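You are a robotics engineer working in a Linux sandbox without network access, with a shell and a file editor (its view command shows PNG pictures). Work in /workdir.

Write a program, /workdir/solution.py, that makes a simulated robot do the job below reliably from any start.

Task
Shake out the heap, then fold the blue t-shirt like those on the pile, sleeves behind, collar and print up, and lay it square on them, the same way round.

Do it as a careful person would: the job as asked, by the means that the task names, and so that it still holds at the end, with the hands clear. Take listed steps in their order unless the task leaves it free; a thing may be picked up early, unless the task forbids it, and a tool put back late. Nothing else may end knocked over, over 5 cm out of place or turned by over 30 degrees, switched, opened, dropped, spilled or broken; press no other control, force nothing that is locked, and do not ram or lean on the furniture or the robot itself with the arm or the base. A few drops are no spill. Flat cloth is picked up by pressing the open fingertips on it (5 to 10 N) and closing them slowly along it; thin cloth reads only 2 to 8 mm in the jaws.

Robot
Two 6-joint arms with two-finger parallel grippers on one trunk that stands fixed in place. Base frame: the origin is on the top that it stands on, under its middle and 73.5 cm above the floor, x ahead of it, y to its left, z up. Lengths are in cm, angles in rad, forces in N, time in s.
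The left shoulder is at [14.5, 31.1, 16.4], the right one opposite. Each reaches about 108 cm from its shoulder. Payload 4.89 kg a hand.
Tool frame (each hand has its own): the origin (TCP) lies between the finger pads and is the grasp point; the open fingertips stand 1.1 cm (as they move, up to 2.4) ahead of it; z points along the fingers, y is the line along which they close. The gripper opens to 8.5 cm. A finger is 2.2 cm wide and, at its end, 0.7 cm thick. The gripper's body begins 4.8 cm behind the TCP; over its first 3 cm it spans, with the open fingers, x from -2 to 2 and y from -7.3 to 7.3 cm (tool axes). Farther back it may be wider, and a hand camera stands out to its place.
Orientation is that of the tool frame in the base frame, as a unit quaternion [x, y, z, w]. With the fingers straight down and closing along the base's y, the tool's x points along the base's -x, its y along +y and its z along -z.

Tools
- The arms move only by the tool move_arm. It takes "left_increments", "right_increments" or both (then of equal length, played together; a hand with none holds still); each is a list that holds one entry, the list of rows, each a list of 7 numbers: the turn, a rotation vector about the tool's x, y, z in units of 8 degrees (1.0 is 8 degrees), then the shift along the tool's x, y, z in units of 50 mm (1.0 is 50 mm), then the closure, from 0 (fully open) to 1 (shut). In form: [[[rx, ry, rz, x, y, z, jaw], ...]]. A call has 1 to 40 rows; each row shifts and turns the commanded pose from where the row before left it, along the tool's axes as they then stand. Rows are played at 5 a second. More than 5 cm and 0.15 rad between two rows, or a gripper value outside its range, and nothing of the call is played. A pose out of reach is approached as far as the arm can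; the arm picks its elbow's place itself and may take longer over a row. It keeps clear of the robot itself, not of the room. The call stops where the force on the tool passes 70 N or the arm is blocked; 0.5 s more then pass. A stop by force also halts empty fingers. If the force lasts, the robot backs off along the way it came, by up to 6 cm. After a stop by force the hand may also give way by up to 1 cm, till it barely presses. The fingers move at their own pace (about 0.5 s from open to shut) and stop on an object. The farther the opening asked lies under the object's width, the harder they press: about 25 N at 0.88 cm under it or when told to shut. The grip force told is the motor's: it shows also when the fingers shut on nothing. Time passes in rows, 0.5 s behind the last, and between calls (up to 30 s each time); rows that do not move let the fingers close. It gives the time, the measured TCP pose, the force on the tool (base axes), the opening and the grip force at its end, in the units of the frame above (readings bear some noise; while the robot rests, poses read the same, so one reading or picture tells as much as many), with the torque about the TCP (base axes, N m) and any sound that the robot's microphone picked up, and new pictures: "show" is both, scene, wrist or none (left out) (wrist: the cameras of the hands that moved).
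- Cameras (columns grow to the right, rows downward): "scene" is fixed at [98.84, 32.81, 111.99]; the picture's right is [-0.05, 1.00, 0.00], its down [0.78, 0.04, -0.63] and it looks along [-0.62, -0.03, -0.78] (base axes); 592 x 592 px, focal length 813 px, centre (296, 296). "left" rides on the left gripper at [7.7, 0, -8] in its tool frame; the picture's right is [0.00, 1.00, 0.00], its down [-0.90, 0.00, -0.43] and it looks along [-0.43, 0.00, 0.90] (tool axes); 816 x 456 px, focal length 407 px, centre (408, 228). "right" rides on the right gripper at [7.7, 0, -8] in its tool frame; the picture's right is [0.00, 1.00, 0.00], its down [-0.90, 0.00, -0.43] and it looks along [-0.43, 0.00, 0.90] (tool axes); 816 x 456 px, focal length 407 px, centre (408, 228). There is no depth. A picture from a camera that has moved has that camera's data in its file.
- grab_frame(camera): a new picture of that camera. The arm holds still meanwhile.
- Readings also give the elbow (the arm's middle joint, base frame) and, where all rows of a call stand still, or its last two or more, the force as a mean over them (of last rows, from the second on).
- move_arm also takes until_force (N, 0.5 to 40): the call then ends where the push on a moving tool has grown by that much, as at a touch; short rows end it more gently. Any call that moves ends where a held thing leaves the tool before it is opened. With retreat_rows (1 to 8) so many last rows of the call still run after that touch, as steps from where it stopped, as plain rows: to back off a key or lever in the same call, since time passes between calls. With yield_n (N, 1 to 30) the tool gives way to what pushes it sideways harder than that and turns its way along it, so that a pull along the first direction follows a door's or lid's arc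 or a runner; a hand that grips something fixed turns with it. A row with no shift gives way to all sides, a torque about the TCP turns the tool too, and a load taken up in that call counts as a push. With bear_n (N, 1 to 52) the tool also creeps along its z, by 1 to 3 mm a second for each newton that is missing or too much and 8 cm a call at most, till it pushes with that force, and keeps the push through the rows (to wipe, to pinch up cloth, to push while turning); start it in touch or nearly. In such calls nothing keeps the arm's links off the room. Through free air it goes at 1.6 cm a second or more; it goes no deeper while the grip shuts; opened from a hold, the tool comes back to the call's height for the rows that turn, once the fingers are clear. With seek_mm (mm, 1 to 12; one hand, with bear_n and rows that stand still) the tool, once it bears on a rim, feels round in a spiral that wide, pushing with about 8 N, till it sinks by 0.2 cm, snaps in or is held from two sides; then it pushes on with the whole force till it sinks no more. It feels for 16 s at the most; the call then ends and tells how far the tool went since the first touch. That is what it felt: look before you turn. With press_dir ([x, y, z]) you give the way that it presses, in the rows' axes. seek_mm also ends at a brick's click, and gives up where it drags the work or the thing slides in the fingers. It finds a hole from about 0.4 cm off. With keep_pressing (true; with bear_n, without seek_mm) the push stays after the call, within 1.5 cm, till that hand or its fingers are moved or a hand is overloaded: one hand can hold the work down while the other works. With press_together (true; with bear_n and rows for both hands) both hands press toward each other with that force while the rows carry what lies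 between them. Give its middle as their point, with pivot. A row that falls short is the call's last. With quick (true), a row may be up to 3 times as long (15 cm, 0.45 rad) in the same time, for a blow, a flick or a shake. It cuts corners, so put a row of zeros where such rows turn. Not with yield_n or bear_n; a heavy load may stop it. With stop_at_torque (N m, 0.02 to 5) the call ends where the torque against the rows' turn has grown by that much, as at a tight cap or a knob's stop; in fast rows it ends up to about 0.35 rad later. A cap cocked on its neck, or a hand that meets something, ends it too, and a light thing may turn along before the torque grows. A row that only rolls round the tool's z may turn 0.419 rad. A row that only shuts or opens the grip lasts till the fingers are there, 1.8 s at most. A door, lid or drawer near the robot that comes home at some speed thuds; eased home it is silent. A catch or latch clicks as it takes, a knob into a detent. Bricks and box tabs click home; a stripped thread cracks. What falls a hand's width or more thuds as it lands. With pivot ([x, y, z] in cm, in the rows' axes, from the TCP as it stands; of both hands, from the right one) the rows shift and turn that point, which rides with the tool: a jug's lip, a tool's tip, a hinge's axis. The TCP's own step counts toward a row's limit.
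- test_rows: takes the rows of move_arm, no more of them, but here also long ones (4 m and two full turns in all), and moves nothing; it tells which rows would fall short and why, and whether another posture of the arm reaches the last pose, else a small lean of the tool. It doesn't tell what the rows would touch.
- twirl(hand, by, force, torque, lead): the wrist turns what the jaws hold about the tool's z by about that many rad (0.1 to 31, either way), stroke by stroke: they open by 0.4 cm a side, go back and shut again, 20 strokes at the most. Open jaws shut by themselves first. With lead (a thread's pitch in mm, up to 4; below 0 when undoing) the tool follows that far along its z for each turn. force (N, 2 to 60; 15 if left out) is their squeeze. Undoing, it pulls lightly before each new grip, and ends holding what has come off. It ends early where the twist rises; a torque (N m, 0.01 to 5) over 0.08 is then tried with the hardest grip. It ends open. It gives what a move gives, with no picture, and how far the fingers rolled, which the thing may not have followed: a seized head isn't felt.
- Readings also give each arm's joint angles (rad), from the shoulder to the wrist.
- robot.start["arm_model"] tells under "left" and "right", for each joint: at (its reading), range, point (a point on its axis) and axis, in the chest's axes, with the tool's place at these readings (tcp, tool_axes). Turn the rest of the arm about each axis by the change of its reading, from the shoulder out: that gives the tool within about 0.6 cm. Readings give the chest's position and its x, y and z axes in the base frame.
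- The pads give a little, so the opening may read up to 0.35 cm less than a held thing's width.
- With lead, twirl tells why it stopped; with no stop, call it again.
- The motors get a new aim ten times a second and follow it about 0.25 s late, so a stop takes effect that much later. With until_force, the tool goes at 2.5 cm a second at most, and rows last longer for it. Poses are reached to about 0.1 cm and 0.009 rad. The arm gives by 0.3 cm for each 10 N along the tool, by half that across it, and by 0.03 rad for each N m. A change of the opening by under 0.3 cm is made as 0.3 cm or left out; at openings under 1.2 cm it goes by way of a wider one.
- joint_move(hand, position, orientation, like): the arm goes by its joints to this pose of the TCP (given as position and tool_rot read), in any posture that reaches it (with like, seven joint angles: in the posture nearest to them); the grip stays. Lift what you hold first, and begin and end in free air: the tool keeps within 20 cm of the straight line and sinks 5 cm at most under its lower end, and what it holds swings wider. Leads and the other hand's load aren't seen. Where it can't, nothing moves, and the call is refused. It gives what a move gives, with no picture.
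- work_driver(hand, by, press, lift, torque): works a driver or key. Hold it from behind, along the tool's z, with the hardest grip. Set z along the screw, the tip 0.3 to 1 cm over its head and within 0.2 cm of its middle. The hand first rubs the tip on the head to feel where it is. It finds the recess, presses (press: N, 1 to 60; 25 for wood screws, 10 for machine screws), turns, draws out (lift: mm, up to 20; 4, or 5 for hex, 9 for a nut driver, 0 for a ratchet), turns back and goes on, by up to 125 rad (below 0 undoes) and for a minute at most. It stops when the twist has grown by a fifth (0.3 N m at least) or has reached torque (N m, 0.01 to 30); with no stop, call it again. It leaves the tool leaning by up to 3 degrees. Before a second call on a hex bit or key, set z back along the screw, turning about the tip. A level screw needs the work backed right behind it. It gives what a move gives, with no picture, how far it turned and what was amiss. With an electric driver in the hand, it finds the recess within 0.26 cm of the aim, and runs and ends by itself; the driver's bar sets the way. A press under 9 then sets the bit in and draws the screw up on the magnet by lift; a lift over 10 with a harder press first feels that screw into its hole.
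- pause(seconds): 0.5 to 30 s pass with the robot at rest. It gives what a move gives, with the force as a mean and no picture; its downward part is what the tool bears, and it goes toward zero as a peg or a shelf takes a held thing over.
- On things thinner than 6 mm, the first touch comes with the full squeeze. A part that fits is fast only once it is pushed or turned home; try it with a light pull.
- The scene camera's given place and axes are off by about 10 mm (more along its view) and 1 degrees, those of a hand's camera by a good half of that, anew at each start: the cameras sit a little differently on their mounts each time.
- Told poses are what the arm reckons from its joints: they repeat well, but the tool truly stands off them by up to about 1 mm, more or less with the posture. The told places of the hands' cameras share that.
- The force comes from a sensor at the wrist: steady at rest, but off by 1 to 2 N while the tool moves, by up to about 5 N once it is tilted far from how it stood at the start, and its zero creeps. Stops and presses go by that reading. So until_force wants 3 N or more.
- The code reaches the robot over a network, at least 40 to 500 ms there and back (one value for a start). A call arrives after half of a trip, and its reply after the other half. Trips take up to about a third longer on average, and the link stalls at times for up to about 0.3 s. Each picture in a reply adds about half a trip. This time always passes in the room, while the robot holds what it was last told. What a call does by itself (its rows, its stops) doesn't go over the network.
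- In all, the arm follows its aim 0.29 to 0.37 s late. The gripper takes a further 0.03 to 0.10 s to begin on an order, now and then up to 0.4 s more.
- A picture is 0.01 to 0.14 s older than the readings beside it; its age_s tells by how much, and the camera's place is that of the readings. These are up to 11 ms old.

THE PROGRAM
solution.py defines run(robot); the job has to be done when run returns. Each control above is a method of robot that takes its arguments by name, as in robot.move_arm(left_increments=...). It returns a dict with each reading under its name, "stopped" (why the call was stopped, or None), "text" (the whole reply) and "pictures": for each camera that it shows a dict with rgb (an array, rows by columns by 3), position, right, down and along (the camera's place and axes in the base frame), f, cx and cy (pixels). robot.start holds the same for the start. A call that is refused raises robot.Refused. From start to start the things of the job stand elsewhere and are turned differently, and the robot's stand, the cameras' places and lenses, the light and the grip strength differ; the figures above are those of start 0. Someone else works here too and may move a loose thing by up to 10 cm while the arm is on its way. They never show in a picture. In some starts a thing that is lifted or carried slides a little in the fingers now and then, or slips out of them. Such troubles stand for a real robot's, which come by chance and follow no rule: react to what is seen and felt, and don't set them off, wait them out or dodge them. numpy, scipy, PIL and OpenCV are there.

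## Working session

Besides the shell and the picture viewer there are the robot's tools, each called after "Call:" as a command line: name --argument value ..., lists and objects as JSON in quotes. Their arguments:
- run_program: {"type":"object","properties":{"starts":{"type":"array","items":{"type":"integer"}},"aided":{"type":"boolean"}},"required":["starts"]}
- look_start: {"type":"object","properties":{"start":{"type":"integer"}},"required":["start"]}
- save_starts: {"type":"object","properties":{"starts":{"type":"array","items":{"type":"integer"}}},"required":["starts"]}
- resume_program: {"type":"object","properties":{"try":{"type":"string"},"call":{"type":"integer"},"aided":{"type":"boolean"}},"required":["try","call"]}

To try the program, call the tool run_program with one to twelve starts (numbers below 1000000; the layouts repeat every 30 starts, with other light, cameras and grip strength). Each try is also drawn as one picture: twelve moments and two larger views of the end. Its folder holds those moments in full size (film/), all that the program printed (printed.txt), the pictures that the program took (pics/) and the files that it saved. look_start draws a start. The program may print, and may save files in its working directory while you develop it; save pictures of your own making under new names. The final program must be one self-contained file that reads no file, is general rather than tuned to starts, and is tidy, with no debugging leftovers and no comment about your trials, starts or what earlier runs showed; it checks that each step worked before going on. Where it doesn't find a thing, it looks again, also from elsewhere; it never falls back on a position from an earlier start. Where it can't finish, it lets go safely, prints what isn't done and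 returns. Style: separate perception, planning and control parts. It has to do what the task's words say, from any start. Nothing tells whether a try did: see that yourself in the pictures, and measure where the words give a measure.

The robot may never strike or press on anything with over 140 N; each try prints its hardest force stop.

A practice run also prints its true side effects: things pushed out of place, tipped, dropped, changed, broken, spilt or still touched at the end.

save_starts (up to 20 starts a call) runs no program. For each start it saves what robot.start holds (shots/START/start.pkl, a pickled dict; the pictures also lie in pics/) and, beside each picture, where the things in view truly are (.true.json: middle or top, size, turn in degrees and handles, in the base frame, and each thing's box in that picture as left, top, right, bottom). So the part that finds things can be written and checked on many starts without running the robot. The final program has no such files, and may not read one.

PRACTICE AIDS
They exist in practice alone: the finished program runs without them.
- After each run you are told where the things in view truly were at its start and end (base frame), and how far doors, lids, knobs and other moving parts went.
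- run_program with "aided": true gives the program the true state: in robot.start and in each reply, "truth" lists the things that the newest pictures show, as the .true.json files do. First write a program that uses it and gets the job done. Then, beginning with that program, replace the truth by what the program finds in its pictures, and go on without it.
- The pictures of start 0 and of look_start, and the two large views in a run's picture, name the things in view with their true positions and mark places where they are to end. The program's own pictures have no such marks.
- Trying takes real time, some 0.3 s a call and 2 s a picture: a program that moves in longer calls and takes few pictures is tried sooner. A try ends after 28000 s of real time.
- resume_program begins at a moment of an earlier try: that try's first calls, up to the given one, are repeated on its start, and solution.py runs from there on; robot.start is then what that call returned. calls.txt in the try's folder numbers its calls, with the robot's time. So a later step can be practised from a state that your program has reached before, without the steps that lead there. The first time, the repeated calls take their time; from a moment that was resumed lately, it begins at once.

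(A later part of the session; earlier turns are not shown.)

```bash
cd /workdir; cat dev/p2_arm.py
```

```text
# ======================================================================================
# Planning: arm poses and paths
# ======================================================================================

FINGERTIP = 2.3                      # from the TCP to the ends of the shut fingers
FULL_OPENING = 8.5
FINGERS_DOWN = Rotation.from_quat([0, 1, 0, 0])
BASES = {"left": np.array([6.0, 42.0]), "right": np.array([6.0, -42.0])}
SHOULDER_Z, UPPER_ARM, FOREARM, SIDESTEP, WRIST, HAND = 16.4, 42.5, 39.2, 13.4, 10.0, 24.2
JOINT_LOW = np.array([-2.85, -1.55, 0.30, -1.05, 0.30, -2.95])
JOINT_HIGH = np.array([2.85, 1.85, 2.78, 4.65, 2.85, 2.95])
BALL_RADII = np.array([7, 6, 6.3, 6.6, 6.6, 5, 5, 5, 6.6, 6.6, 6.6, 4.2, 4.2, 4.2,
                       4.7, 4.7, 4.7, 4.7, 4.7, 4.3, 3.2, 3.2, 2.6, 1.8])
INNER_BALLS, SHOULDER_BALLS, LINK_BALLS, HAND_BALLS = slice(0, 9), slice(0, 8), slice(5, 19), slice(17, 24)
MAST = np.array([[4.0 - 0.2 * z, 0.0, z] for z in range(4, 100, 8)])
HOVER = 13.0                         # fingertips pass over cloth and pile at this height
APPROACH = 4.0                       # and come down on a pinch slowly from this one
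BRISK = dict(step=8.0, turn=0.30)    # the longest rows for empty hands,
CAREFUL = dict(step=4.6, turn=0.14)  # for hands that carry cloth,
GENTLE = dict(step=2.0, turn=0.10)   # where nothing may swing or bump,
CREEPING = dict(step=0.5, turn=0.10)  # and where a touch ends the move
DRAPE = 3.0                          # how far cloth hangs out beyond fingers that lean, for each rad
FRAMES = 6                           # checked poses on each leg of a route
LEANS = np.array([(a, b) for a in range(-80, 81, 10) for b in range(-80, 81, 10) if np.hypot(a, b) < 82]) * DEG


@dataclass
class Grip:
    """Where and how to pinch."""
    point: np.ndarray
    yaw: float
    slack: float                     # how far the hand's yaw may be off
    opening: float = 3.0


@dataclass
class Station:
    """A place of the line between the hands: its middle, height and heading, and a lean to wish for."""
    middle: np.ndarray
    z: float
    angle: float = np.pi / 2
    lean: tuple = (0, 0)


@dataclass
class Pose:
    """Where the fingertips are, how the hand is turned and leaned, and its opening."""
    point: np.ndarray
    yaw: float                       # the jaws close along direction(yaw + 90 degrees)
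    lean: np.ndarray                 # flat vector: the way the fingers point, times the angle
    opening: float
    free: bool = False               # whether the planner may choose another lean

    def rotation(self):
        tilt = Rotation.from_rotvec([self.lean[1], -self.lean[0], 0])
        return tilt * Rotation.from_rotvec([0, 0, self.yaw]) * FINGERS_DOWN

    def tcp(self):
        return self.point - self.rotation().apply([0, 0, FINGERTIP])

    def shifted(self, shift, free=False):
        return replace(self, point=self.point + shift, free=free)

    @staticmethod
    def of_tool(hand, tcp, rotation, opening=None):
        fingers = rotation.apply(UP)
        lean = unit(fingers[:2]) * np.arccos(np.clip(-fingers[2], -1, 1))
        upright = Rotation.from_rotvec([-lean[1], lean[0], 0]) * rotation
        point = tcp + FINGERTIP * fingers
        yaw = heading(-upright.apply([1, 0, 0]))
        middle = neutral_yaw(hand, tcp - HAND * fingers)
        return Pose(point, middle + wrap(yaw - middle), lean, opening)


def neutral_yaw(hand, point):
    """The yaw that leaves the last joint in the middle of its range."""
    out = point[:2] - BASES[hand]
    offset = np.arcsin(min(1.0, SIDESTEP / np.linalg.norm(out)))
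    return heading(out) + (offset if hand == "left" else -offset)


def postures(hand, poses):
    """Joint angles for these poses (elbow up), and balls that cover the arm in each."""
    mirror = np.array([1, 1 if hand == "right" else -1, 1.0])
    leans, yaws = np.array([p.lean for p in poses]), np.array([p.yaw for p in poses])
    tilts = Rotation.from_rotvec(np.column_stack([leans[:, 1], -leans[:, 0], 0 * yaws])).as_matrix()
    axes = tilts @ Rotation.from_rotvec(yaws[:, None] * UP).as_matrix() @ FINGERS_DOWN.as_matrix()
    x, y, z = (axes[:, :, k] * mirror for k in range(3))
    root = at(BASES["right"], SHOULDER_Z)
    tcp = np.array([p.point for p in poses]) * mirror - FINGERTIP * z - root
    wrist = tcp - HAND * z
    radius = np.hypot(wrist[:, 0], wrist[:, 1])
    pan = np.arctan2(wrist[:, 1], wrist[:, 0]) - np.arcsin(np.minimum(1, SIDESTEP / radius))
    out = np.column_stack([np.cos(pan), np.sin(pan), 0 * pan])
    side = np.cross(UP, out)
    link = unit(np.cross(z, side))
    end = wrist - WRIST * link
    ahead = (end * out).sum(1)
    cosine = (ahead ** 2 + end[:, 2] ** 2 - UPPER_ARM ** 2 - FOREARM ** 2) / (2 * UPPER_ARM * FOREARM)
    bend = np.arccos(np.clip(cosine, -1, 1))
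    lift = np.arctan2(ahead, end[:, 2]) - np.arctan2(FOREARM * np.sin(bend), UPPER_ARM + FOREARM * np.cos(bend))
    joints = np.column_stack([
        np.where(radius > SIDESTEP + 3, pan, np.inf), lift, bend,
        lift + bend - np.arctan2(-link[:, 2], (link * out).sum(1)),
        np.arccos(np.clip((z * side).sum(1), -1, 1)),
        np.arctan2((np.cross(x, link) * z).sum(1), -(link * x).sum(1))])
    elbow = UPPER_ARM * (np.sin(lift)[:, None] * out + np.cos(lift)[:, None] * UP)
    fore = end - SIDESTEP * side
    zero = 0 * side
    balls = [zero - 13 * UP, zero - 6 * UP, zero, 10 * side, 15.5 * side]
    balls += [SIDESTEP * side + k * elbow for k in (0.25, 0.5, 0.75)]
    balls += [elbow + k * side for k in (15.5, 8, -1)]
    balls += [elbow + k * (fore - elbow) for k in (0.25, 0.5, 0.75)]
    balls += [fore - side, fore + 6 * side, end, wrist - z, wrist + 6 * z, tcp - 12 * z,
              tcp - 6 * z + 3.5 * y, tcp - 6 * z - 3.5 * y, tcp + 8.3 * x - 9 * z, tcp - z]
    return joints, (np.stack(balls, 1) + root) * mirror


def gap_between(balls, radii, others, other_radii):
    squares = (balls ** 2).sum(-1)[..., None] + (others ** 2).sum(-1)[..., None, :] - 2 * balls @ others.swapaxes(-1, -2)
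    return (np.sqrt(np.abs(squares)) - radii[:, None] - other_radii).min(axis=(1, 2))


class Planner:
    """Finds hand poses and paths that keep the arms off the walls and each other."""

    def __init__(self, room):
        self.room = room

    def clearance(self, hand, poses, partner=None):
        """The least room (cm) that the arm has in each pose; negative where it has none."""
        joints, balls = postures(hand, poses)
        moving = balls[:, 3:]
        gaps = [np.minimum(joints - JOINT_LOW, JOINT_HIGH - joints).min(1) * 20,
                (moving[..., 0] - BALL_RADII[3:]).min(1) - self.room.back,
                self.room.left - (moving[..., 1] + BALL_RADII[3:]).max(1),
                (balls[:, LINK_BALLS, 2] - BALL_RADII[LINK_BALLS]).min(1) - 8,
                (balls[:, 19:23, 2] - BALL_RADII[19:23]).min(1) + 1,
                gap_between(balls[:, HAND_BALLS], BALL_RADII[HAND_BALLS],
                            balls[:, INNER_BALLS], BALL_RADII[INNER_BALLS]) - 0.5,
                gap_between(moving, BALL_RADII[3:], MAST, np.full(len(MAST), 5.0))]
        if partner is not None:
            gaps.append(gap_between(balls, BALL_RADII, postures(other(hand), partner)[1], BALL_RADII) - 1.5)
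        return np.min(gaps, axis=0)

    def best_of(self, hand, options, costs, partner=None, rises=(0,)):
        """The cheapest pose that is clear, also when the hands rise by that much, and what it costs."""
        room = np.min([self.clearance(hand, [pose.shifted(UP * rise) for pose in options],
                                      partner and [partner.shifted(UP * rise)]) for rise in rises], axis=0)
        costs = np.where(room > 0.3, costs + 0.12 * np.clip(4 - room, 0, 4) ** 2, np.inf)
        best = int(np.argmin(costs))
        if not np.isfinite(costs[best]):
            raise NoWay(f"the {hand} hand cannot reach {np.round(options[0].point)}")
        return options[best], float(costs[best])

    def is_clear(self, paths, now):
        for hand, path in paths.items():
            partner = paths.get(other(hand), [now[other(hand)]])
            start = self.clearance(hand, [now[hand]], [now[other(hand)]])[0]
            if self.clearance(hand, path, partner).min() < min(-0.7, start - 0.5):
                return False
        return True

    def discomfort(self, hand, poses, partners, cloths):
        """What it costs that the arm has little room, or that its shoulder brushes hanging cloth."""
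        room = self.clearance(hand, poses, partners)
        costs = 0.05 * np.clip(4 - room, 0, 30) ** 2 + 3 * np.clip(0.5 - room, 0, 30)
        if cloths:
            shoulders = postures(hand, poses)[1][:, SHOULDER_BALLS]
            costs += 0.1 * np.clip(1 - gap_between(shoulders, BALL_RADII[SHOULDER_BALLS], np.array(cloths), 0), 0, None)
        return costs

    def leaned(self, hand, frames, partners, cloths):
        """The frames with their free leans chosen for a smooth path that is clear and near the wishes."""
        if self.discomfort(hand, frames, partners, cloths)[1:].max() < 0.1:
            return frames
        choices = [frame.lean + LEANS[np.linalg.norm(frame.lean + LEANS, axis=1) < 82 * DEG] if frame.free
                   else frame.lean[None] for frame in frames]
        totals, came_from = np.zeros(1), []
        for k in range(1, len(frames)):
            options = [replace(frames[k], lean=lean) for lean in choices[k]]
            costs = self.discomfort(hand, options, partners and partners[k:k + 1], cloths and cloths[k:k + 1])
            costs += 0.5 * np.linalg.norm(choices[k] - frames[k].lean, axis=1)
            steps = totals[:, None] + 6 * ((choices[k - 1][:, None] - choices[k]) ** 2).sum(-1)
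            came_from.append(steps.argmin(0))
            totals = steps.min(0) + costs
        picks = [int(totals.argmin())]
        for links in came_from[::-1]:
            picks.insert(0, links[picks[0]])
        return [replace(frame, lean=leans[k]) for frame, leans, k in zip(frames, choices, picks)]

    def route(self, now, stops, step, turn, swing=False, hanging=False, drape=None):
        """Rows of poses through a list of goals: straight, or swung round the arms' bases.

        With drape, a flat direction, a hand that has to lean that way stays back so that its cloth hangs in place.
        """
        moving = [h for h in HANDS if any(h in stop for stop in stops)]
        wishes = {h: [now[h]] for h in HANDS}
        for stop in stops:
            for hand, frames in wishes.items():
                start, goal = frames[-1], stop.get(hand, frames[-1])
                frames += [replace(blend(hand, start, goal, k / FRAMES, swing), free=True) for k in range(1, FRAMES)]
                frames.append(goal)
        cloths = hanging and [np.array([(a.point + k * (b.point - a.point)) * [1, 1, height]
                                        for k in np.linspace(0, 1, 8) for height in np.linspace(0, 1, 7)])
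                              for a, b in zip(*wishes.values())]
        for order in (moving[::-1], moving)[:len(moving)]:
            frames = {h: wishes[h] for h in HANDS if h not in moving}
            for hand in (*order, *order)[:2 * len(order) - 1]:
                frames[hand] = self.leaned(hand, wishes[hand], frames.get(other(hand)), cloths)
            if drape is not None:
                frames = {h: [pose.shifted(at(DRAPE * ((wish.lean - pose.lean) @ drape) * drape, 0))
                              for pose, wish in zip(frames[h], wishes[h])] for h in HANDS}
            legs = [paced({h: frames[h][k:k + FRAMES + 1] for h in moving}, step, turn)
                    for k in range(0, FRAMES * len(stops), FRAMES)]
            paths = {h: [pose for leg in legs for pose in leg[h]] for h in moving}
            if self.is_clear(paths, now):
                return paths
        raise NoWay("no clear path")

    def travel(self, now, goals):
        """A route that takes empty hands up, across and down to their goals, together or in turn."""
        raised, over = ({h: p[h].shifted(UP * (HOVER - p[h].point[2]), free=True) if p[h].point[2] < HOVER else p[h]
                         for h in goals} for p in (now, goals))
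        plans = [[over]] + [[{h: over[h]} for h in order if h in goals] for order in (HANDS, HANDS[::-1])]
        plans += [[{h: resting_pose(h, now[h].opening) for h in goals}, over]]
        for plan in plans:
            stops = [raised] if any(now[h].point[2] < HOVER - 1 for h in goals) else []
            stops += plan + ([goals] if any(g.point[2] < HOVER for g in goals.values()) else [])
            try:
                return self.route(now, stops, swing=True, **BRISK)
            except NoWay:
                continue
        raise NoWay("no clear way for the hands")

    def pinch_pose(self, hand, grip, flip, partner=None):
        """A pose with both fingertips level on the grip's point, and what it costs."""
        options, costs = [], []
        middle = neutral_yaw(hand, grip.point)
        for off in np.arange(-6, 7) * 15 * DEG:
            if abs(off) <= grip.slack + 1e-6:
                yaw = middle + wrap(grip.yaw + flip - middle) + off
                for lean in np.arange(-40, 41, 10) * DEG:
                    options.append(Pose(grip.point, yaw, lean * direction(yaw), grip.opening))
                    costs.append(2.5 * abs(off) + 1.5 * abs(lean) + 0.2 * abs(yaw - middle))
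        return self.best_of(hand, options, np.array(costs), partner, (0, APPROACH))

    def pinch_poses(self, grips):
        """The ways in which one or both hands can take these grips, each with its cost."""
        ways = []
        for flips in product((0, np.pi), repeat=len(grips)):
            found = []
            for order in permutations(zip(grips, flips)):
                poses, total = {}, 0.0
                try:
                    for hand, flip in order:
                        poses[hand], cost = self.pinch_pose(hand, grips[hand], flip, poses.get(other(hand)))
                        total += cost
                except NoWay:
                    continue
                found.append((total, poses))
            ways += sorted(found, key=lambda way: way[0])[:1]
        return ways

    def viewpoint(self, eye, target, yaw, partner):
        """A pose of the left hand that looks at target from eye, or from as near to it as it reaches."""
        eye, shares = np.asarray(eye, float), np.linspace(0, 1, 21)
        within_reach = np.array([eye[0], 25.0, 0.7 * eye[2]])
        options = [camera_pose("left", eye + share * (within_reach - eye), target, yaw) for share in shares]
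        return self.best_of("left", options, 5 * shares, partner)[0]


def resting_pose(hand, opening=FULL_OPENING):
    """High over the table in front of the hand's own base."""
    return Pose(np.array([44.0, 32.0 if hand == "left" else -32.0, 38.0]), 0.0, np.zeros(2), opening)


def above(poses, height=APPROACH):
    return {hand: pose.shifted(UP * height) for hand, pose in poses.items()}


def blend(hand, a, b, share, swing=False):
    """The pose that share of the way from a to b."""
    point = a.point + share * (b.point - a.point)
    if swing:
        start, end = a.point[:2] - BASES[hand], b.point[:2] - BASES[hand]
        radius = np.linalg.norm(start) * (1 - share) + np.linalg.norm(end) * share
        point = at(BASES[hand] + radius * direction(heading(start) + share * wrap(heading(end) - heading(start))),
                   point[2])
    return Pose(point, a.yaw + share * (b.yaw - a.yaw), a.lean + share * (b.lean - a.lean), b.opening)


def through(poses, stations, span=None):
    """Goals that take the cloth, held by both hands in these poses, through the stations."""
    line = (poses["left"].point - poses["right"].point)[:2]
    half = (span or np.linalg.norm(line)) / 2
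    middle, angle, stops = (poses["left"].point + poses["right"].point) / 2, heading(line), []
    for station in stations:
        turn, shift = wrap(station.angle - angle), at(station.middle, station.z) - middle
        count = 1 + int(abs(turn) / (50 * DEG))
        for _ in range(count):
            middle, angle = middle + shift / count, angle + turn / count
            stops.append({h: Pose(middle + at(sign * half * direction(angle), 0), poses[h].yaw + angle - heading(line),
                                  np.array(station.lean, float), 0.0, True) for h, sign in zip(HANDS, (1, -1))})
    return stops


def paced(frames, step, turn):
    """Even rows along the frames of each hand, none longer than step or turning more than turn."""
    lengths = np.max([[max(np.linalg.norm(b.tcp() - a.tcp()) / step,
                           (a.rotation().inv() * b.rotation()).magnitude() / turn, 1e-6)
                       for a, b in zip(poses, poses[1:])] for poses in frames.values()], axis=0)
    marks = np.append(0, np.cumsum(lengths))
    places = np.interp(np.linspace(0, marks[-1], int(np.ceil(marks[-1])) + 1)[1:], marks, np.arange(len(marks)))
    places = [(min(int(place), len(lengths) - 1), place) for place in places]
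    return {h: [blend(h, poses[k], poses[k + 1], place - k) for k, place in places] for h, poses in frames.items()}


def camera_pose(hand, eye, target, yaw):
    """The pose that puts the hand's camera at eye, looking at target."""
    along = unit(np.asarray(target, float) - eye)
    right = unit(np.cross(along, at(-direction(yaw), 0)))
    axes = np.column_stack([right, np.cross(along, right), along]) @ CAMERA_AXES.T
    rotation = Rotation.from_matrix(axes)
    return Pose.of_tool(hand, np.asarray(eye, float) - rotation.apply(CAMERA_PLACE), rotation, FULL_OPENING)
```

```bash
cd /workdir; cat dev/p1_see.py
```

```text
# ======================================================================================
# Perception
# ======================================================================================

CAMERA_PLACE = np.array([7.7, 0.0, -8.0])                                           # in the tool frame
CAMERA_AXES = np.array([[0, 1, 0], [-0.9027, 0, -0.4302], [-0.4302, 0, 0.9027]]).T  # right, down, along
OPEN_FINGERTIPS = np.array([[1.4, -3.8, 1.1], [1.4, 3.8, 1.1]])                     # their corners, with a margin
MOUNT_SPREAD = np.array([0.6, 0.6, 0.6, 0.012, 0.012, 0.012])                       # of a camera's place and axes
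HEM, SHIRT_LENGTH = 32.0, 45.0       # of the shirt when it lies flat
PRINT_RISE = 1.1                     # how much nearer to the collar end its print lies than the pile's
SMOOTH_HEIGHT = 3.3                  # how high it stands on the pile at most, when folded and smooth
BACK_LIMIT = -24.0                   # the arms stay in front of this
SCALE = 5                            # cells of a top view in a cm
CORNER = np.array([-4.0, -72.0])     # where its first cell lies
CELLS = np.stack(np.mgrid[:76 * SCALE, :156 * SCALE], -1) / SCALE + CORNER


@dataclass
class Room:
    """The table's front edge and the walls behind and left of the robot."""
    front: float
    left: float
    back: float


class Picture:
    """A picture with its camera; mount is the error of the camera's told place and axes."""

    def __init__(self, data, mount=np.zeros(6)):
        self.data = data
        axes = np.column_stack([data["right"], data["down"], data["along"]])
        self.place = np.asarray(data["position"], float) + axes @ mount[:3]
        self.axes = axes @ Rotation.from_rotvec(mount[3:]).as_matrix()
        self.f, self.centre = data["f"], np.array([data["cx"], data["cy"]]) - 0.5
        fingertips = (OPEN_FINGERTIPS - CAMERA_PLACE) @ CAMERA_AXES - mount[:3]
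        self.fingertips = self.f * fingertips[:, :2] / fingertips[:, 2:] + self.centre

    def pixels(self, points):
        local = (points - self.place) @ self.axes
        return self.f * local[..., :2] / np.maximum(local[..., 2:], 1e-3) + self.centre

    def on_level(self, pixels, z):
        """Where the rays through these pixels meet the level z."""
        flat = (np.asarray(pixels, float) - self.centre) / self.f
        rays = np.concatenate([flat, np.ones_like(flat[..., :1])], -1) @ self.axes.T
        return (self.place + rays * (z - self.place[2]) / rays[..., 2:])[..., :2]

    def redrawn(self, points):
        """The picture's colours at a grid of points in space, and which of them it shows."""
        rgb = np.asarray(self.data["rgb"], np.float32)
        pixels = self.pixels(points).astype(np.float32)
        shown = (pixels > 1).all(-1) & (pixels < np.array(rgb.shape[1::-1]) - 2).all(-1)
        return cv2.remap(cv2.GaussianBlur(rgb, (0, 0), 0.6), pixels, None, cv2.INTER_LINEAR), shown


def blueness(rgb):
    """High on the shirts, low on wood and print, and much the same in light and shade."""
    return np.log((2 * rgb[..., 2] + 16) / (rgb[..., 0] + rgb[..., 1] + 16))


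def disc(radius):
    size = 2 * int(round(radius * SCALE)) + 1
    return cv2.getStructuringElement(cv2.MORPH_ELLIPSE, (size, size))


def opened(mask, radius):
    return cv2.morphologyEx(mask.astype(np.uint8), cv2.MORPH_OPEN, disc(radius)) > 0


def grown(mask, radius):
    return cv2.dilate(mask.astype(np.uint8), disc(radius)) > 0


def pieces(mask, least):
    """The connected parts of a mask with at least that area, the largest first."""
    labels = ndimage.label(mask)[0]
    areas = np.bincount(labels.ravel())[1:] / SCALE ** 2
    return [labels == k + 1 for k in np.argsort(-areas) if areas[k] >= least]


def sample(field, points):
    """A top view's values at these places."""
    cells = np.moveaxis((np.asarray(points, float) - CORNER) * SCALE, -1, 0)
    return ndimage.map_coordinates(field, cells.reshape(2, -1), order=1, mode="nearest").reshape(cells.shape[1:])


class TopView:
    """A hand's picture redrawn as a top view of the level z; blue is 0 on the table and 1 on cloth."""

    def __init__(self, picture, z):
        points = np.dstack([CELLS, np.full(CELLS.shape[:2], z)])
        self.picture, self.z = picture, z
        self.rgb, shown = picture.redrawn(points)
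        columns, rows = np.moveaxis(picture.pixels(points), -1, 0)
        (left, tips), (right, _) = picture.fingertips
        self.shown = shown & ((rows < tips) | ((columns > left) & (columns < right)))
        for base, height in product(BASES.values(), np.linspace(0, SHOULDER_Z + 6, 4)):
            reach = 7.5 if height < SHOULDER_Z / 2 else 9 + SIDESTEP
            around = self.on_level(height) - base
            self.shown &= (np.linalg.norm(around, axis=-1) > reach) | (around[..., 0] > 9)
        blue = cv2.GaussianBlur(blueness(self.rgb), (0, 0), 0.8)
        values = blue[self.shown & (CELLS[..., 0] > 10) & (CELLS[..., 0] < 50)]
        table, most = np.percentile(values, [20, 98])
        self.contrast = np.median(values[values > table + 0.8 * (most - table)]) - table
        self.blue = (blue - table) / max(self.contrast, 0.4)

    def on_level(self, z):
        """Where the ray to each cell passes the level z."""
        eye = self.picture.place
        return eye[:2] + (CELLS - eye[:2]) * (eye[2] - z) / (eye[2] - self.z)

    def cloth(self):
        """The cells that show cloth, with the print filled in."""
        sure = opened(self.shown & (self.blue > 0.8), 0.4)
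        return ndimage.binary_fill_holes(sure | (grown(sure, 0.2) & (self.blue > 0.5)))

    def marks(self, mask):
        """The patches of print within a mask of cloth: the place, strength of colour and area of each."""
        inside = cv2.erode(mask.astype(np.uint8), disc(0.6)) > 0
        if not inside.any():
            return np.zeros((0, 4))
        lack = np.where(inside, np.median(self.blue[inside]) - self.blue, 0)
        marks = []
        for patch in pieces(lack > 0.2, 0.7):
            weights = lack[patch] - 0.2
            if patch.sum() < 12 * SCALE ** 2 and weights.max() > 0.1:
                marks.append([*np.average(CELLS[patch], 0, weights), lack[patch].max(), patch.sum() / SCALE ** 2])
        return np.array(marks).reshape(-1, 4)


class Blob:
    """A piece of cloth as it shows from above."""

    def __init__(self, mask):
        self.mask, self.points = mask, CELLS[mask]
        self.area, self.centre = mask.sum() / SCALE ** 2, self.points.mean(0)
        inside, outside = (cv2.distanceTransform(m.astype(np.uint8), cv2.DIST_L2, 5) for m in (mask, ~mask))
        self.depth = (inside - outside - np.where(mask, 0.5, -0.5)) / SCALE       # how far inside the outline

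    def nearest(self, point, margin):
        """The nearest place that lies that far inside."""
        points = CELLS[self.depth >= min(margin, self.depth.max())]
        return points[np.argmin(np.linalg.norm(points - point, axis=1))]

    def edge(self, start, way):
        """Where a line from start leaves the cloth."""
        line = start + np.arange(0, 70, 0.1)[:, None] * way
        return line[np.argmax(sample(self.depth, line) < 0)]


@dataclass
class Frame:
    """A place and heading on the table; its first axis runs down a shirt, from the collar on."""
    origin: np.ndarray
    angle: float

    @property
    def axes(self):
        return np.array([direction(self.angle), across(direction(self.angle))])

    def outer(self, local):
        return self.origin + np.asarray(local, float) @ self.axes

    def inner(self, points):
        return (np.asarray(points, float) - self.origin) @ self.axes.T


@dataclass
class Match:
    """A known print as found among marks: its frame, the pairs (known, found) and their mean misfit."""
    frame: Frame
    pairs: np.ndarray
    misfit: float


def match_print(known, marks):
    """The best way to lay the known print on the marks, or None."""
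    if len(marks) < 4:
        return None
    a, b = known[:, 0] + 1j * known[:, 1], marks[:, 0] + 1j * marks[:, 1]
    i, j, k, m = np.array([(*p, *q) for p in combinations(range(len(a)), 2) for q in permutations(range(len(b)), 2)]).T
    alike = np.abs(np.abs(a[j] - a[i]) - np.abs(b[m] - b[k])) < 1.2
    if not alike.any():
        return None
    i, j, k, m = i[alike], j[alike], k[alike], m[alike]
    turns = np.exp(1j * np.angle((b[m] - b[k]) / (a[j] - a[i])))
    laid = turns[:, None] * (a - (a[i] + a[j])[:, None] / 2) + (b[k] + b[m])[:, None] / 2
    gaps = np.abs(laid[..., None] - b)
    costs = np.minimum(gaps ** 2 / 2 + (3 * np.log(known[:, 2:3] / marks[:, 2])) ** 2, 1.5).min(-1).sum(-1)
    gaps = gaps[np.argmin(costs)]
    pairs = np.array([(n, row.argmin()) for n, row in enumerate(gaps) if row.min() < 1.4])
    if len(pairs) < 4:
        return None
    a, b = a[pairs[:, 0]], b[pairs[:, 1]]
    turn = np.exp(1j * np.angle(((b - b.mean()) * (a - a.mean()).conj()).sum()))
    origin = b.mean() - turn * a.mean()
    return Match(Frame(np.array([origin.real, origin.imag]), float(np.angle(turn))), pairs,
                 float(np.abs(turn * a + origin - b).mean()))


@dataclass
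class Pile:
    """The folded shirts: their middle and heading, half their length and width, their top, and their print."""
    frame: Frame
    half: np.ndarray
    top: float
    marks: np.ndarray

    def covers(self, points, margin):
        return (np.abs(self.frame.inner(points)) < self.half + margin).all(-1)


def printed_cloth(view):
    """The piece of cloth in view that shows the most print, and the print's marks."""
    found = [(mask, view.marks(mask)) for mask in pieces(view.cloth(), 100)]
    return max(found, key=lambda piece: len(piece[1]), default=(None, []))


def find_pile(view):
    """The pile as a box round a printed piece of cloth; the print lies off its middle, away from the collar."""
    mask, marks = printed_cloth(view)
    if len(marks) < 6:
        return None
    points = CELLS[opened(mask, 1.0)]
    angle = heading(marks[:, :2].mean(0) - points.mean(0))
    frames = [Frame(points.mean(0), angle + turn) for turn in np.arange(-45, 45, 0.5) * DEG]
    frame = min(frames, key=lambda f: np.ptp(np.percentile(f.inner(points[::3]), [1, 99], axis=0), axis=0).prod())
    places = marks[:, 0] + 1j * marks[:, 1]
    steps = (places[:, None] - places)[np.triu_indices(len(places), 1)]
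    steps = steps[np.abs(steps) < 1.3 * np.abs(steps).min()]
    askew = wrap(np.angle((steps ** 4).sum()) - 4 * frame.angle) / 4          # the print's rows run square to the shirt
    frame = Frame(frame.origin, frame.angle + (askew if abs(askew) < 5 * DEG else 0))
    low, high = np.percentile(frame.inner(points), [0.05, 99.95], axis=0)
    frame = Frame(frame.outer((low + high) / 2), frame.angle)
    return Pile(frame, (high - low) / 2, view.z, np.column_stack([frame.inner(marks[:, :2]), marks[:, 2:]]))


def calibrate(pictures, pile):
    """The mount error that makes views of the pile's print agree, the print's height and what misfit is left."""
    sightings = []
    for data in pictures:
        view = TopView(Picture(data), pile.top)
        marks = printed_cloth(view)[1]
        match = match_print(pile.marks, marks)
        if match is not None and len(match.pairs) >= 6:
            found = np.array([at(mark, view.z) for mark in marks[match.pairs[:, 1]]])
            sightings.append((data, match.pairs[:, 0], view.picture.pixels(found)))
    if len(sightings) < 3:
        return None

    def errors(guess):
        mount, top, places = guess[:6], guess[6], guess[7:].reshape(-1, 2)
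        misses = [(Picture(data, mount).on_level(pixels, top) - places[which]).ravel()
                  for data, which, pixels in sightings]
        return np.concatenate([*misses, 0.06 * mount / MOUNT_SPREAD])

    fit = least_squares(errors, np.concatenate([np.zeros(6), [pile.top], pile.frame.outer(pile.marks[:, :2]).ravel()]))
    return fit.x[:6], float(fit.x[6]), float(np.sqrt(np.mean(fit.fun[:-6] ** 2)))


def find_room(view):
    """The table's wood gives way to the floor's redder wood in front, and to the pale wall on the left."""
    xs, ys, band = CELLS[:, 0, 0], CELLS[0, :, 1], 2 * SCALE
    redness = np.log((view.rgb[..., 0] + 8) / (view.rgb[..., 1] + 8))
    wood = view.shown & (view.blue < 0.25)
    steps = np.zeros(len(xs))
    for row in np.flatnonzero((xs > 40) & (xs < xs[-band - 1])):
        columns = wood[row - band:row + band].all(0)
        if columns.sum() > 10 * SCALE:
            steps[row] = np.median(redness[row:row + band, columns].mean(0) - redness[row - band:row, columns].mean(0))
    strip = (xs > 20) & (xs < 40)
    table = wood[strip].mean(0) > 0.3
    if np.abs(steps).max() < 0.03 or not table.any():
        return None
    return Room(float(xs[np.argmax(np.abs(steps))]), float(ys[table].max()), BACK_LIMIT)


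class Shirt(Blob):
    """The shirt as it lies on the table; frame is where its print puts the pile's outline, if it shows in full."""

    def __init__(self, view, mask, pile, room):
        super().__init__(mask)
        self.view, self.marks = view, view.marks(mask)
        match = match_print(pile.marks, self.marks)
        whole = match is not None and len(match.pairs) >= len(pile.marks) - 1 and match.misfit < 0.45
        self.frame = match.frame if whole else None
        overhang = grown(mask & (CELLS[..., 0] > room.front - 0.4), 3.5)
        self.cut = grown(mask, 0.6) & ~view.shown & (CELLS[..., 0] < room.front)
        self.grippable = (self.depth >= 1.0) & (CELLS[..., 0] < room.front - 1.5) & ~overhang

    def tips(self):
        """The places for a pinch that stand out farthest, all the way round."""
        points = CELLS[self.grippable]
        if not len(points):
            return points
        return points[np.unique(np.argmax(points @ direction(np.arange(0, 360, 10) * DEG), axis=0))]

    def reach(self, down, side, way):
        """How far the cloth goes in the print's frame, along one of its axes from the given place."""
        return float(self.frame.inner(self.edge(self.frame.outer([down, side]), way @ self.frame.axes)) @ np.abs(way))


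def find_shirt(view, pile, room):
    """The largest piece of cloth beside the pile, or None."""
    mask = view.cloth() & (CELLS[..., 0] > 6) & (CELLS[..., 0] < room.front + 6) & (CELLS[..., 1] < room.left)
    for height in (0, pile.top / 2, pile.top):
        mask &= ~pile.covers(view.on_level(height), 1.2)
    found = pieces(opened(mask, 0.4), 60)
    return Shirt(view, found[0], pile, room) if found else None


def dark_lines(view, mask, fine, wide):
    """How much darker each cell is than the cloth around it; fine and wide are the two scales compared."""
    weight = mask.astype(np.float32)
    light = np.log(view.rgb[..., 2] + 8) * weight
    near, around = (cv2.GaussianBlur(light, (0, 0), s * SCALE) / (cv2.GaussianBlur(weight, (0, 0), s * SCALE) + 1e-4)
                    for s in (fine, wide))
    return (around - near) * weight


def find_hem(shirt, room, by_shape=True, laid=None):
    """The ends of a straight edge as long as the hem, or None.

    The hem is known by the line of stitches along it, by ending where its corners were just laid or, with
    by_shape, as a square end far from the print.
    """
    lines = dark_lines(shirt.view, shirt.depth > 0.3, 0.14, 0.5)
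    grain = 1.5 * np.median(np.abs(lines[shirt.depth > 1]))
    contour = max(cv2.findContours(shirt.mask.astype(np.uint8), cv2.RETR_EXTERNAL, cv2.CHAIN_APPROX_NONE)[0], key=len)
    corners = cv2.approxPolyDP(contour, 0.7 * SCALE, True)[:, 0, ::-1] / SCALE + CORNER
    best, best_score = None, 0.0
    for a, b in permutations(corners[corners[:, 0] < room.front - 0.8], 2):
        length, along = np.linalg.norm(b - a), unit(b - a)
        if not 0.75 * HEM < length < 1.1 * HEM:
            continue
        inward = across(along)
        grid = (a + np.arange(1.5, length - 1.5, 0.2)[:, None, None] * along
                + np.arange(-3.5, 3.5, 0.1)[:, None] * inward)
        covered = sample(shirt.depth, grid) > 0
        if covered[:, 0].any() or not covered[:, -1].all():
            continue
        edge = ndimage.gaussian_filter1d(grid[np.arange(len(grid)), covered.argmax(1)], 5, axis=0, mode="nearest")
        band = ndimage.uniform_filter1d(sample(lines, edge[:, None] + np.arange(0.8, 2.8, 0.1)[:, None] * inward), 10, 0)
        stitched = np.mean(band.max(1) > 2.5 * grain)
        widths = np.array([[(shirt.edge((a + b) / 2 + depth * inward, way) - corner) @ way
                            for corner, way in ((a, -along), (b, along))] for depth in (4, 8, 12)])
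        square = np.abs(widths).max() < 3.2 and np.all((shirt.marks[:, :2] - a) @ inward > 15)
        known = laid is not None and np.linalg.norm(np.array([a, b])[:, None] - laid, axis=-1).min(0).max() < 5
        if known or (stitched > 0.7 and length > 0.82 * HEM) or (square and by_shape):
            bulge = np.abs((edge - a) @ inward).mean()
            score = length * (2 + stitched + square + 2 * known) - 2 * np.abs(widths).sum() - 10 * bulge
            if score > best_score:
                best, best_score = (a, b), score
    return best


DOWN, SIDEWAYS = np.array([1.0, 0.0]), np.array([0.0, 1.0])       # in a shirt's frame


def creases(view, mask, frame, pile):
    """The area of creases and of loose edges on the chest, between the collar and the lower fold."""
    local = frame.inner(CELLS)
    plain = cv2.erode(mask.astype(np.uint8), disc(0.6)) > 0
    printed = (np.abs(local - pile.marks[:, :2].mean(0)) < np.ptp(pile.marks[:, :2], axis=0) / 2 + 2.5).all(-1)
    plain &= ~grown(printed & (view.blue < np.median(view.blue[plain]) - 0.13), 0.4)
    chest = (np.abs(local - [3.0, 0]) < pile.half - [4.2, 0.8]).all(-1)
    return sum(piece.sum() for piece in pieces(chest & (dark_lines(view, plain, 0.25, 1.0) > 0.08), 0.5)) / SCALE ** 2


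def chest_is_smooth(shirt, pile):
    """Whether the print and the collar show, and neither sleeve has fallen across the chest."""
    if shirt.frame is None or creases(shirt.view, shirt.mask, shirt.frame, pile) > 4:
        return False
    tops = np.array([shirt.reach(0, share * pile.half[1], -DOWN) for share in (-1, -0.5, 0, 0.5, 1)]) + pile.half[0]
    arms = [sign * shirt.reach(0, 0, sign * SIDEWAYS) for sign in (1, -1)]
    return bool(tops.min() > -2.0 and tops[1:4].max() < 2.7 and tops.max() < 4.2 and min(arms) > HEM / 2 - 2.5)


def lies_flat(shirt, pile):
    """Whether the shirt lies open and face up, with its sides where they belong."""
    if not chest_is_smooth(shirt, pile):
        return False
    sides = np.array([[sign * shirt.reach(pile.half[0] + down, 0, sign * SIDEWAYS) for sign in (1, -1)]
                      for down in (0.5, 3, 5.5)])
    return bool(np.abs(sides - HEM / 2).max() < 1.8)


def lies_halved(shirt, pile):
    """Whether the shirt lies face up with a straight fold where the pile's shirts have theirs."""
    if not chest_is_smooth(shirt, pile):
        return False
    fold = np.array([shirt.reach(0, share * pile.half[1], DOWN) for share in (-1.4, -1, 0, 1, 1.4)]) - pile.half[0]
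    under = min(shirt.reach(0, sign * 1.6 * pile.half[1], -DOWN) for sign in (1, -1)) + pile.half[0]
    return bool(fold.min() > -1.2 and fold.max() < 2.6 and np.ptp(fold) < 2.2 and under > -1.5)


def weave(picture, points):
    """The fine pattern of the cloth as the picture shows it at a grid of points, evened out in strength."""
    light = np.log(picture.redrawn(points)[0].sum(-1) + 20)
    pattern = cv2.GaussianBlur(light, (0, 0), 0.8) - cv2.GaussianBlur(light, (0, 0), 4)
    return pattern / np.sqrt(cv2.GaussianBlur(pattern ** 2, (0, 0), 4) + 1e-5)


class Relief:
    """How high the shirt stands over the pile: at each place, the level on which its pictures agree best."""

    def __init__(self, pictures, pile):
        places = np.stack(np.meshgrid(*(np.arange(-half, half, 0.1) for half in pile.half), indexing="ij"), -1)
        points, levels, agreement = pile.frame.outer(places), np.arange(-1.5, 7, 0.25), []
        for level in levels:
            grid = np.dstack([points, np.full(points.shape[:2], pile.top + level)])
            weaves = [weave(picture, grid) for picture in pictures]
            agreement.append(cv2.GaussianBlur(sum(a * b for a, b in combinations(weaves, 2)), (0, 0), 5))
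        heights = ndimage.median_filter(levels[np.argmax(agreement, 0)][::2, ::2], 9)
        inside = (np.abs(places[::2, ::2]) < pile.half - 2.1).all(-1)
        self.places, self.heights = places[::2, ::2][inside], heights[inside]

    def bumps(self):
        """The tops of the parts that stand up, the highest first."""
        left, bumps = self.heights > SMOOTH_HEIGHT, []
        while left.sum() > SCALE ** 2 and len(bumps) < 3:
            bumps.append(self.places[left][np.argmax(self.heights[left])])
            left &= (np.abs(self.places - bumps[-1]) > [8, 5]).any(-1)
        return bumps


def fault_on_pile(view, relief, pile):
    """What is wrong with the shirt that was laid on the pile, or None."""
    mask = max(pieces(opened(view.cloth(), 0.4), 100), key=lambda piece: pile.covers(CELLS[piece], 0).sum(), default=None)
    if mask is None:
        return "it does not show"
    if not pile.covers(CELLS[opened(mask, 0.8)], 2.2).all():
        return "it sticks out"
    if (relief.heights < 0.8).sum() > 3 * SCALE ** 2:
        return "it leaves part of the pile bare"
    if (relief.heights > SMOOTH_HEIGHT + 1).sum() > SCALE ** 2:
        return "it bulges"
    marks = view.marks(mask)
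    match = match_print(pile.marks, marks)
    if match is None or len(match.pairs) < len(pile.marks):
        return "its print does not show in full"
    shift = pile.frame.inner(match.frame.origin) + [PRINT_RISE, 0]
    if np.abs(shift).max() > 1.6 or abs(wrap(match.frame.angle - pile.frame.angle)) > 6 * DEG:
        return "it lies askew"
    sizes = marks[match.pairs[:, 1], 3] / pile.marks[match.pairs[:, 0], 3]
    if match.misfit > 0.35 or sizes.min() < 0.6 * np.median(sizes) or creases(view, mask, match.frame, pile) > 2.5:
        return "it is creased"
    return None


def shows_print(picture, left, right):
    """Whether the print of a shirt that hangs by its hem from these two points faces this camera."""
    sideways, down = np.meshgrid(np.arange(-11, 11, 0.25), np.arange(16, 41, 0.25))
    rgb, shown = picture.redrawn((left + right) / 2 + sideways[..., None] * unit(left - right) - down[..., None] * UP)
    if not shown.any():
        return False
    blue = cv2.GaussianBlur(blueness(rgb), (0, 0), 1)
    plain = shown & (blue > np.percentile(blue[shown], 75) - 0.15)
    spots = ndimage.binary_fill_holes(plain) & ~plain
    return len(pieces(spots & (blue < np.percentile(blue[shown], 75) - 0.25), 0.2)) >= 3
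```

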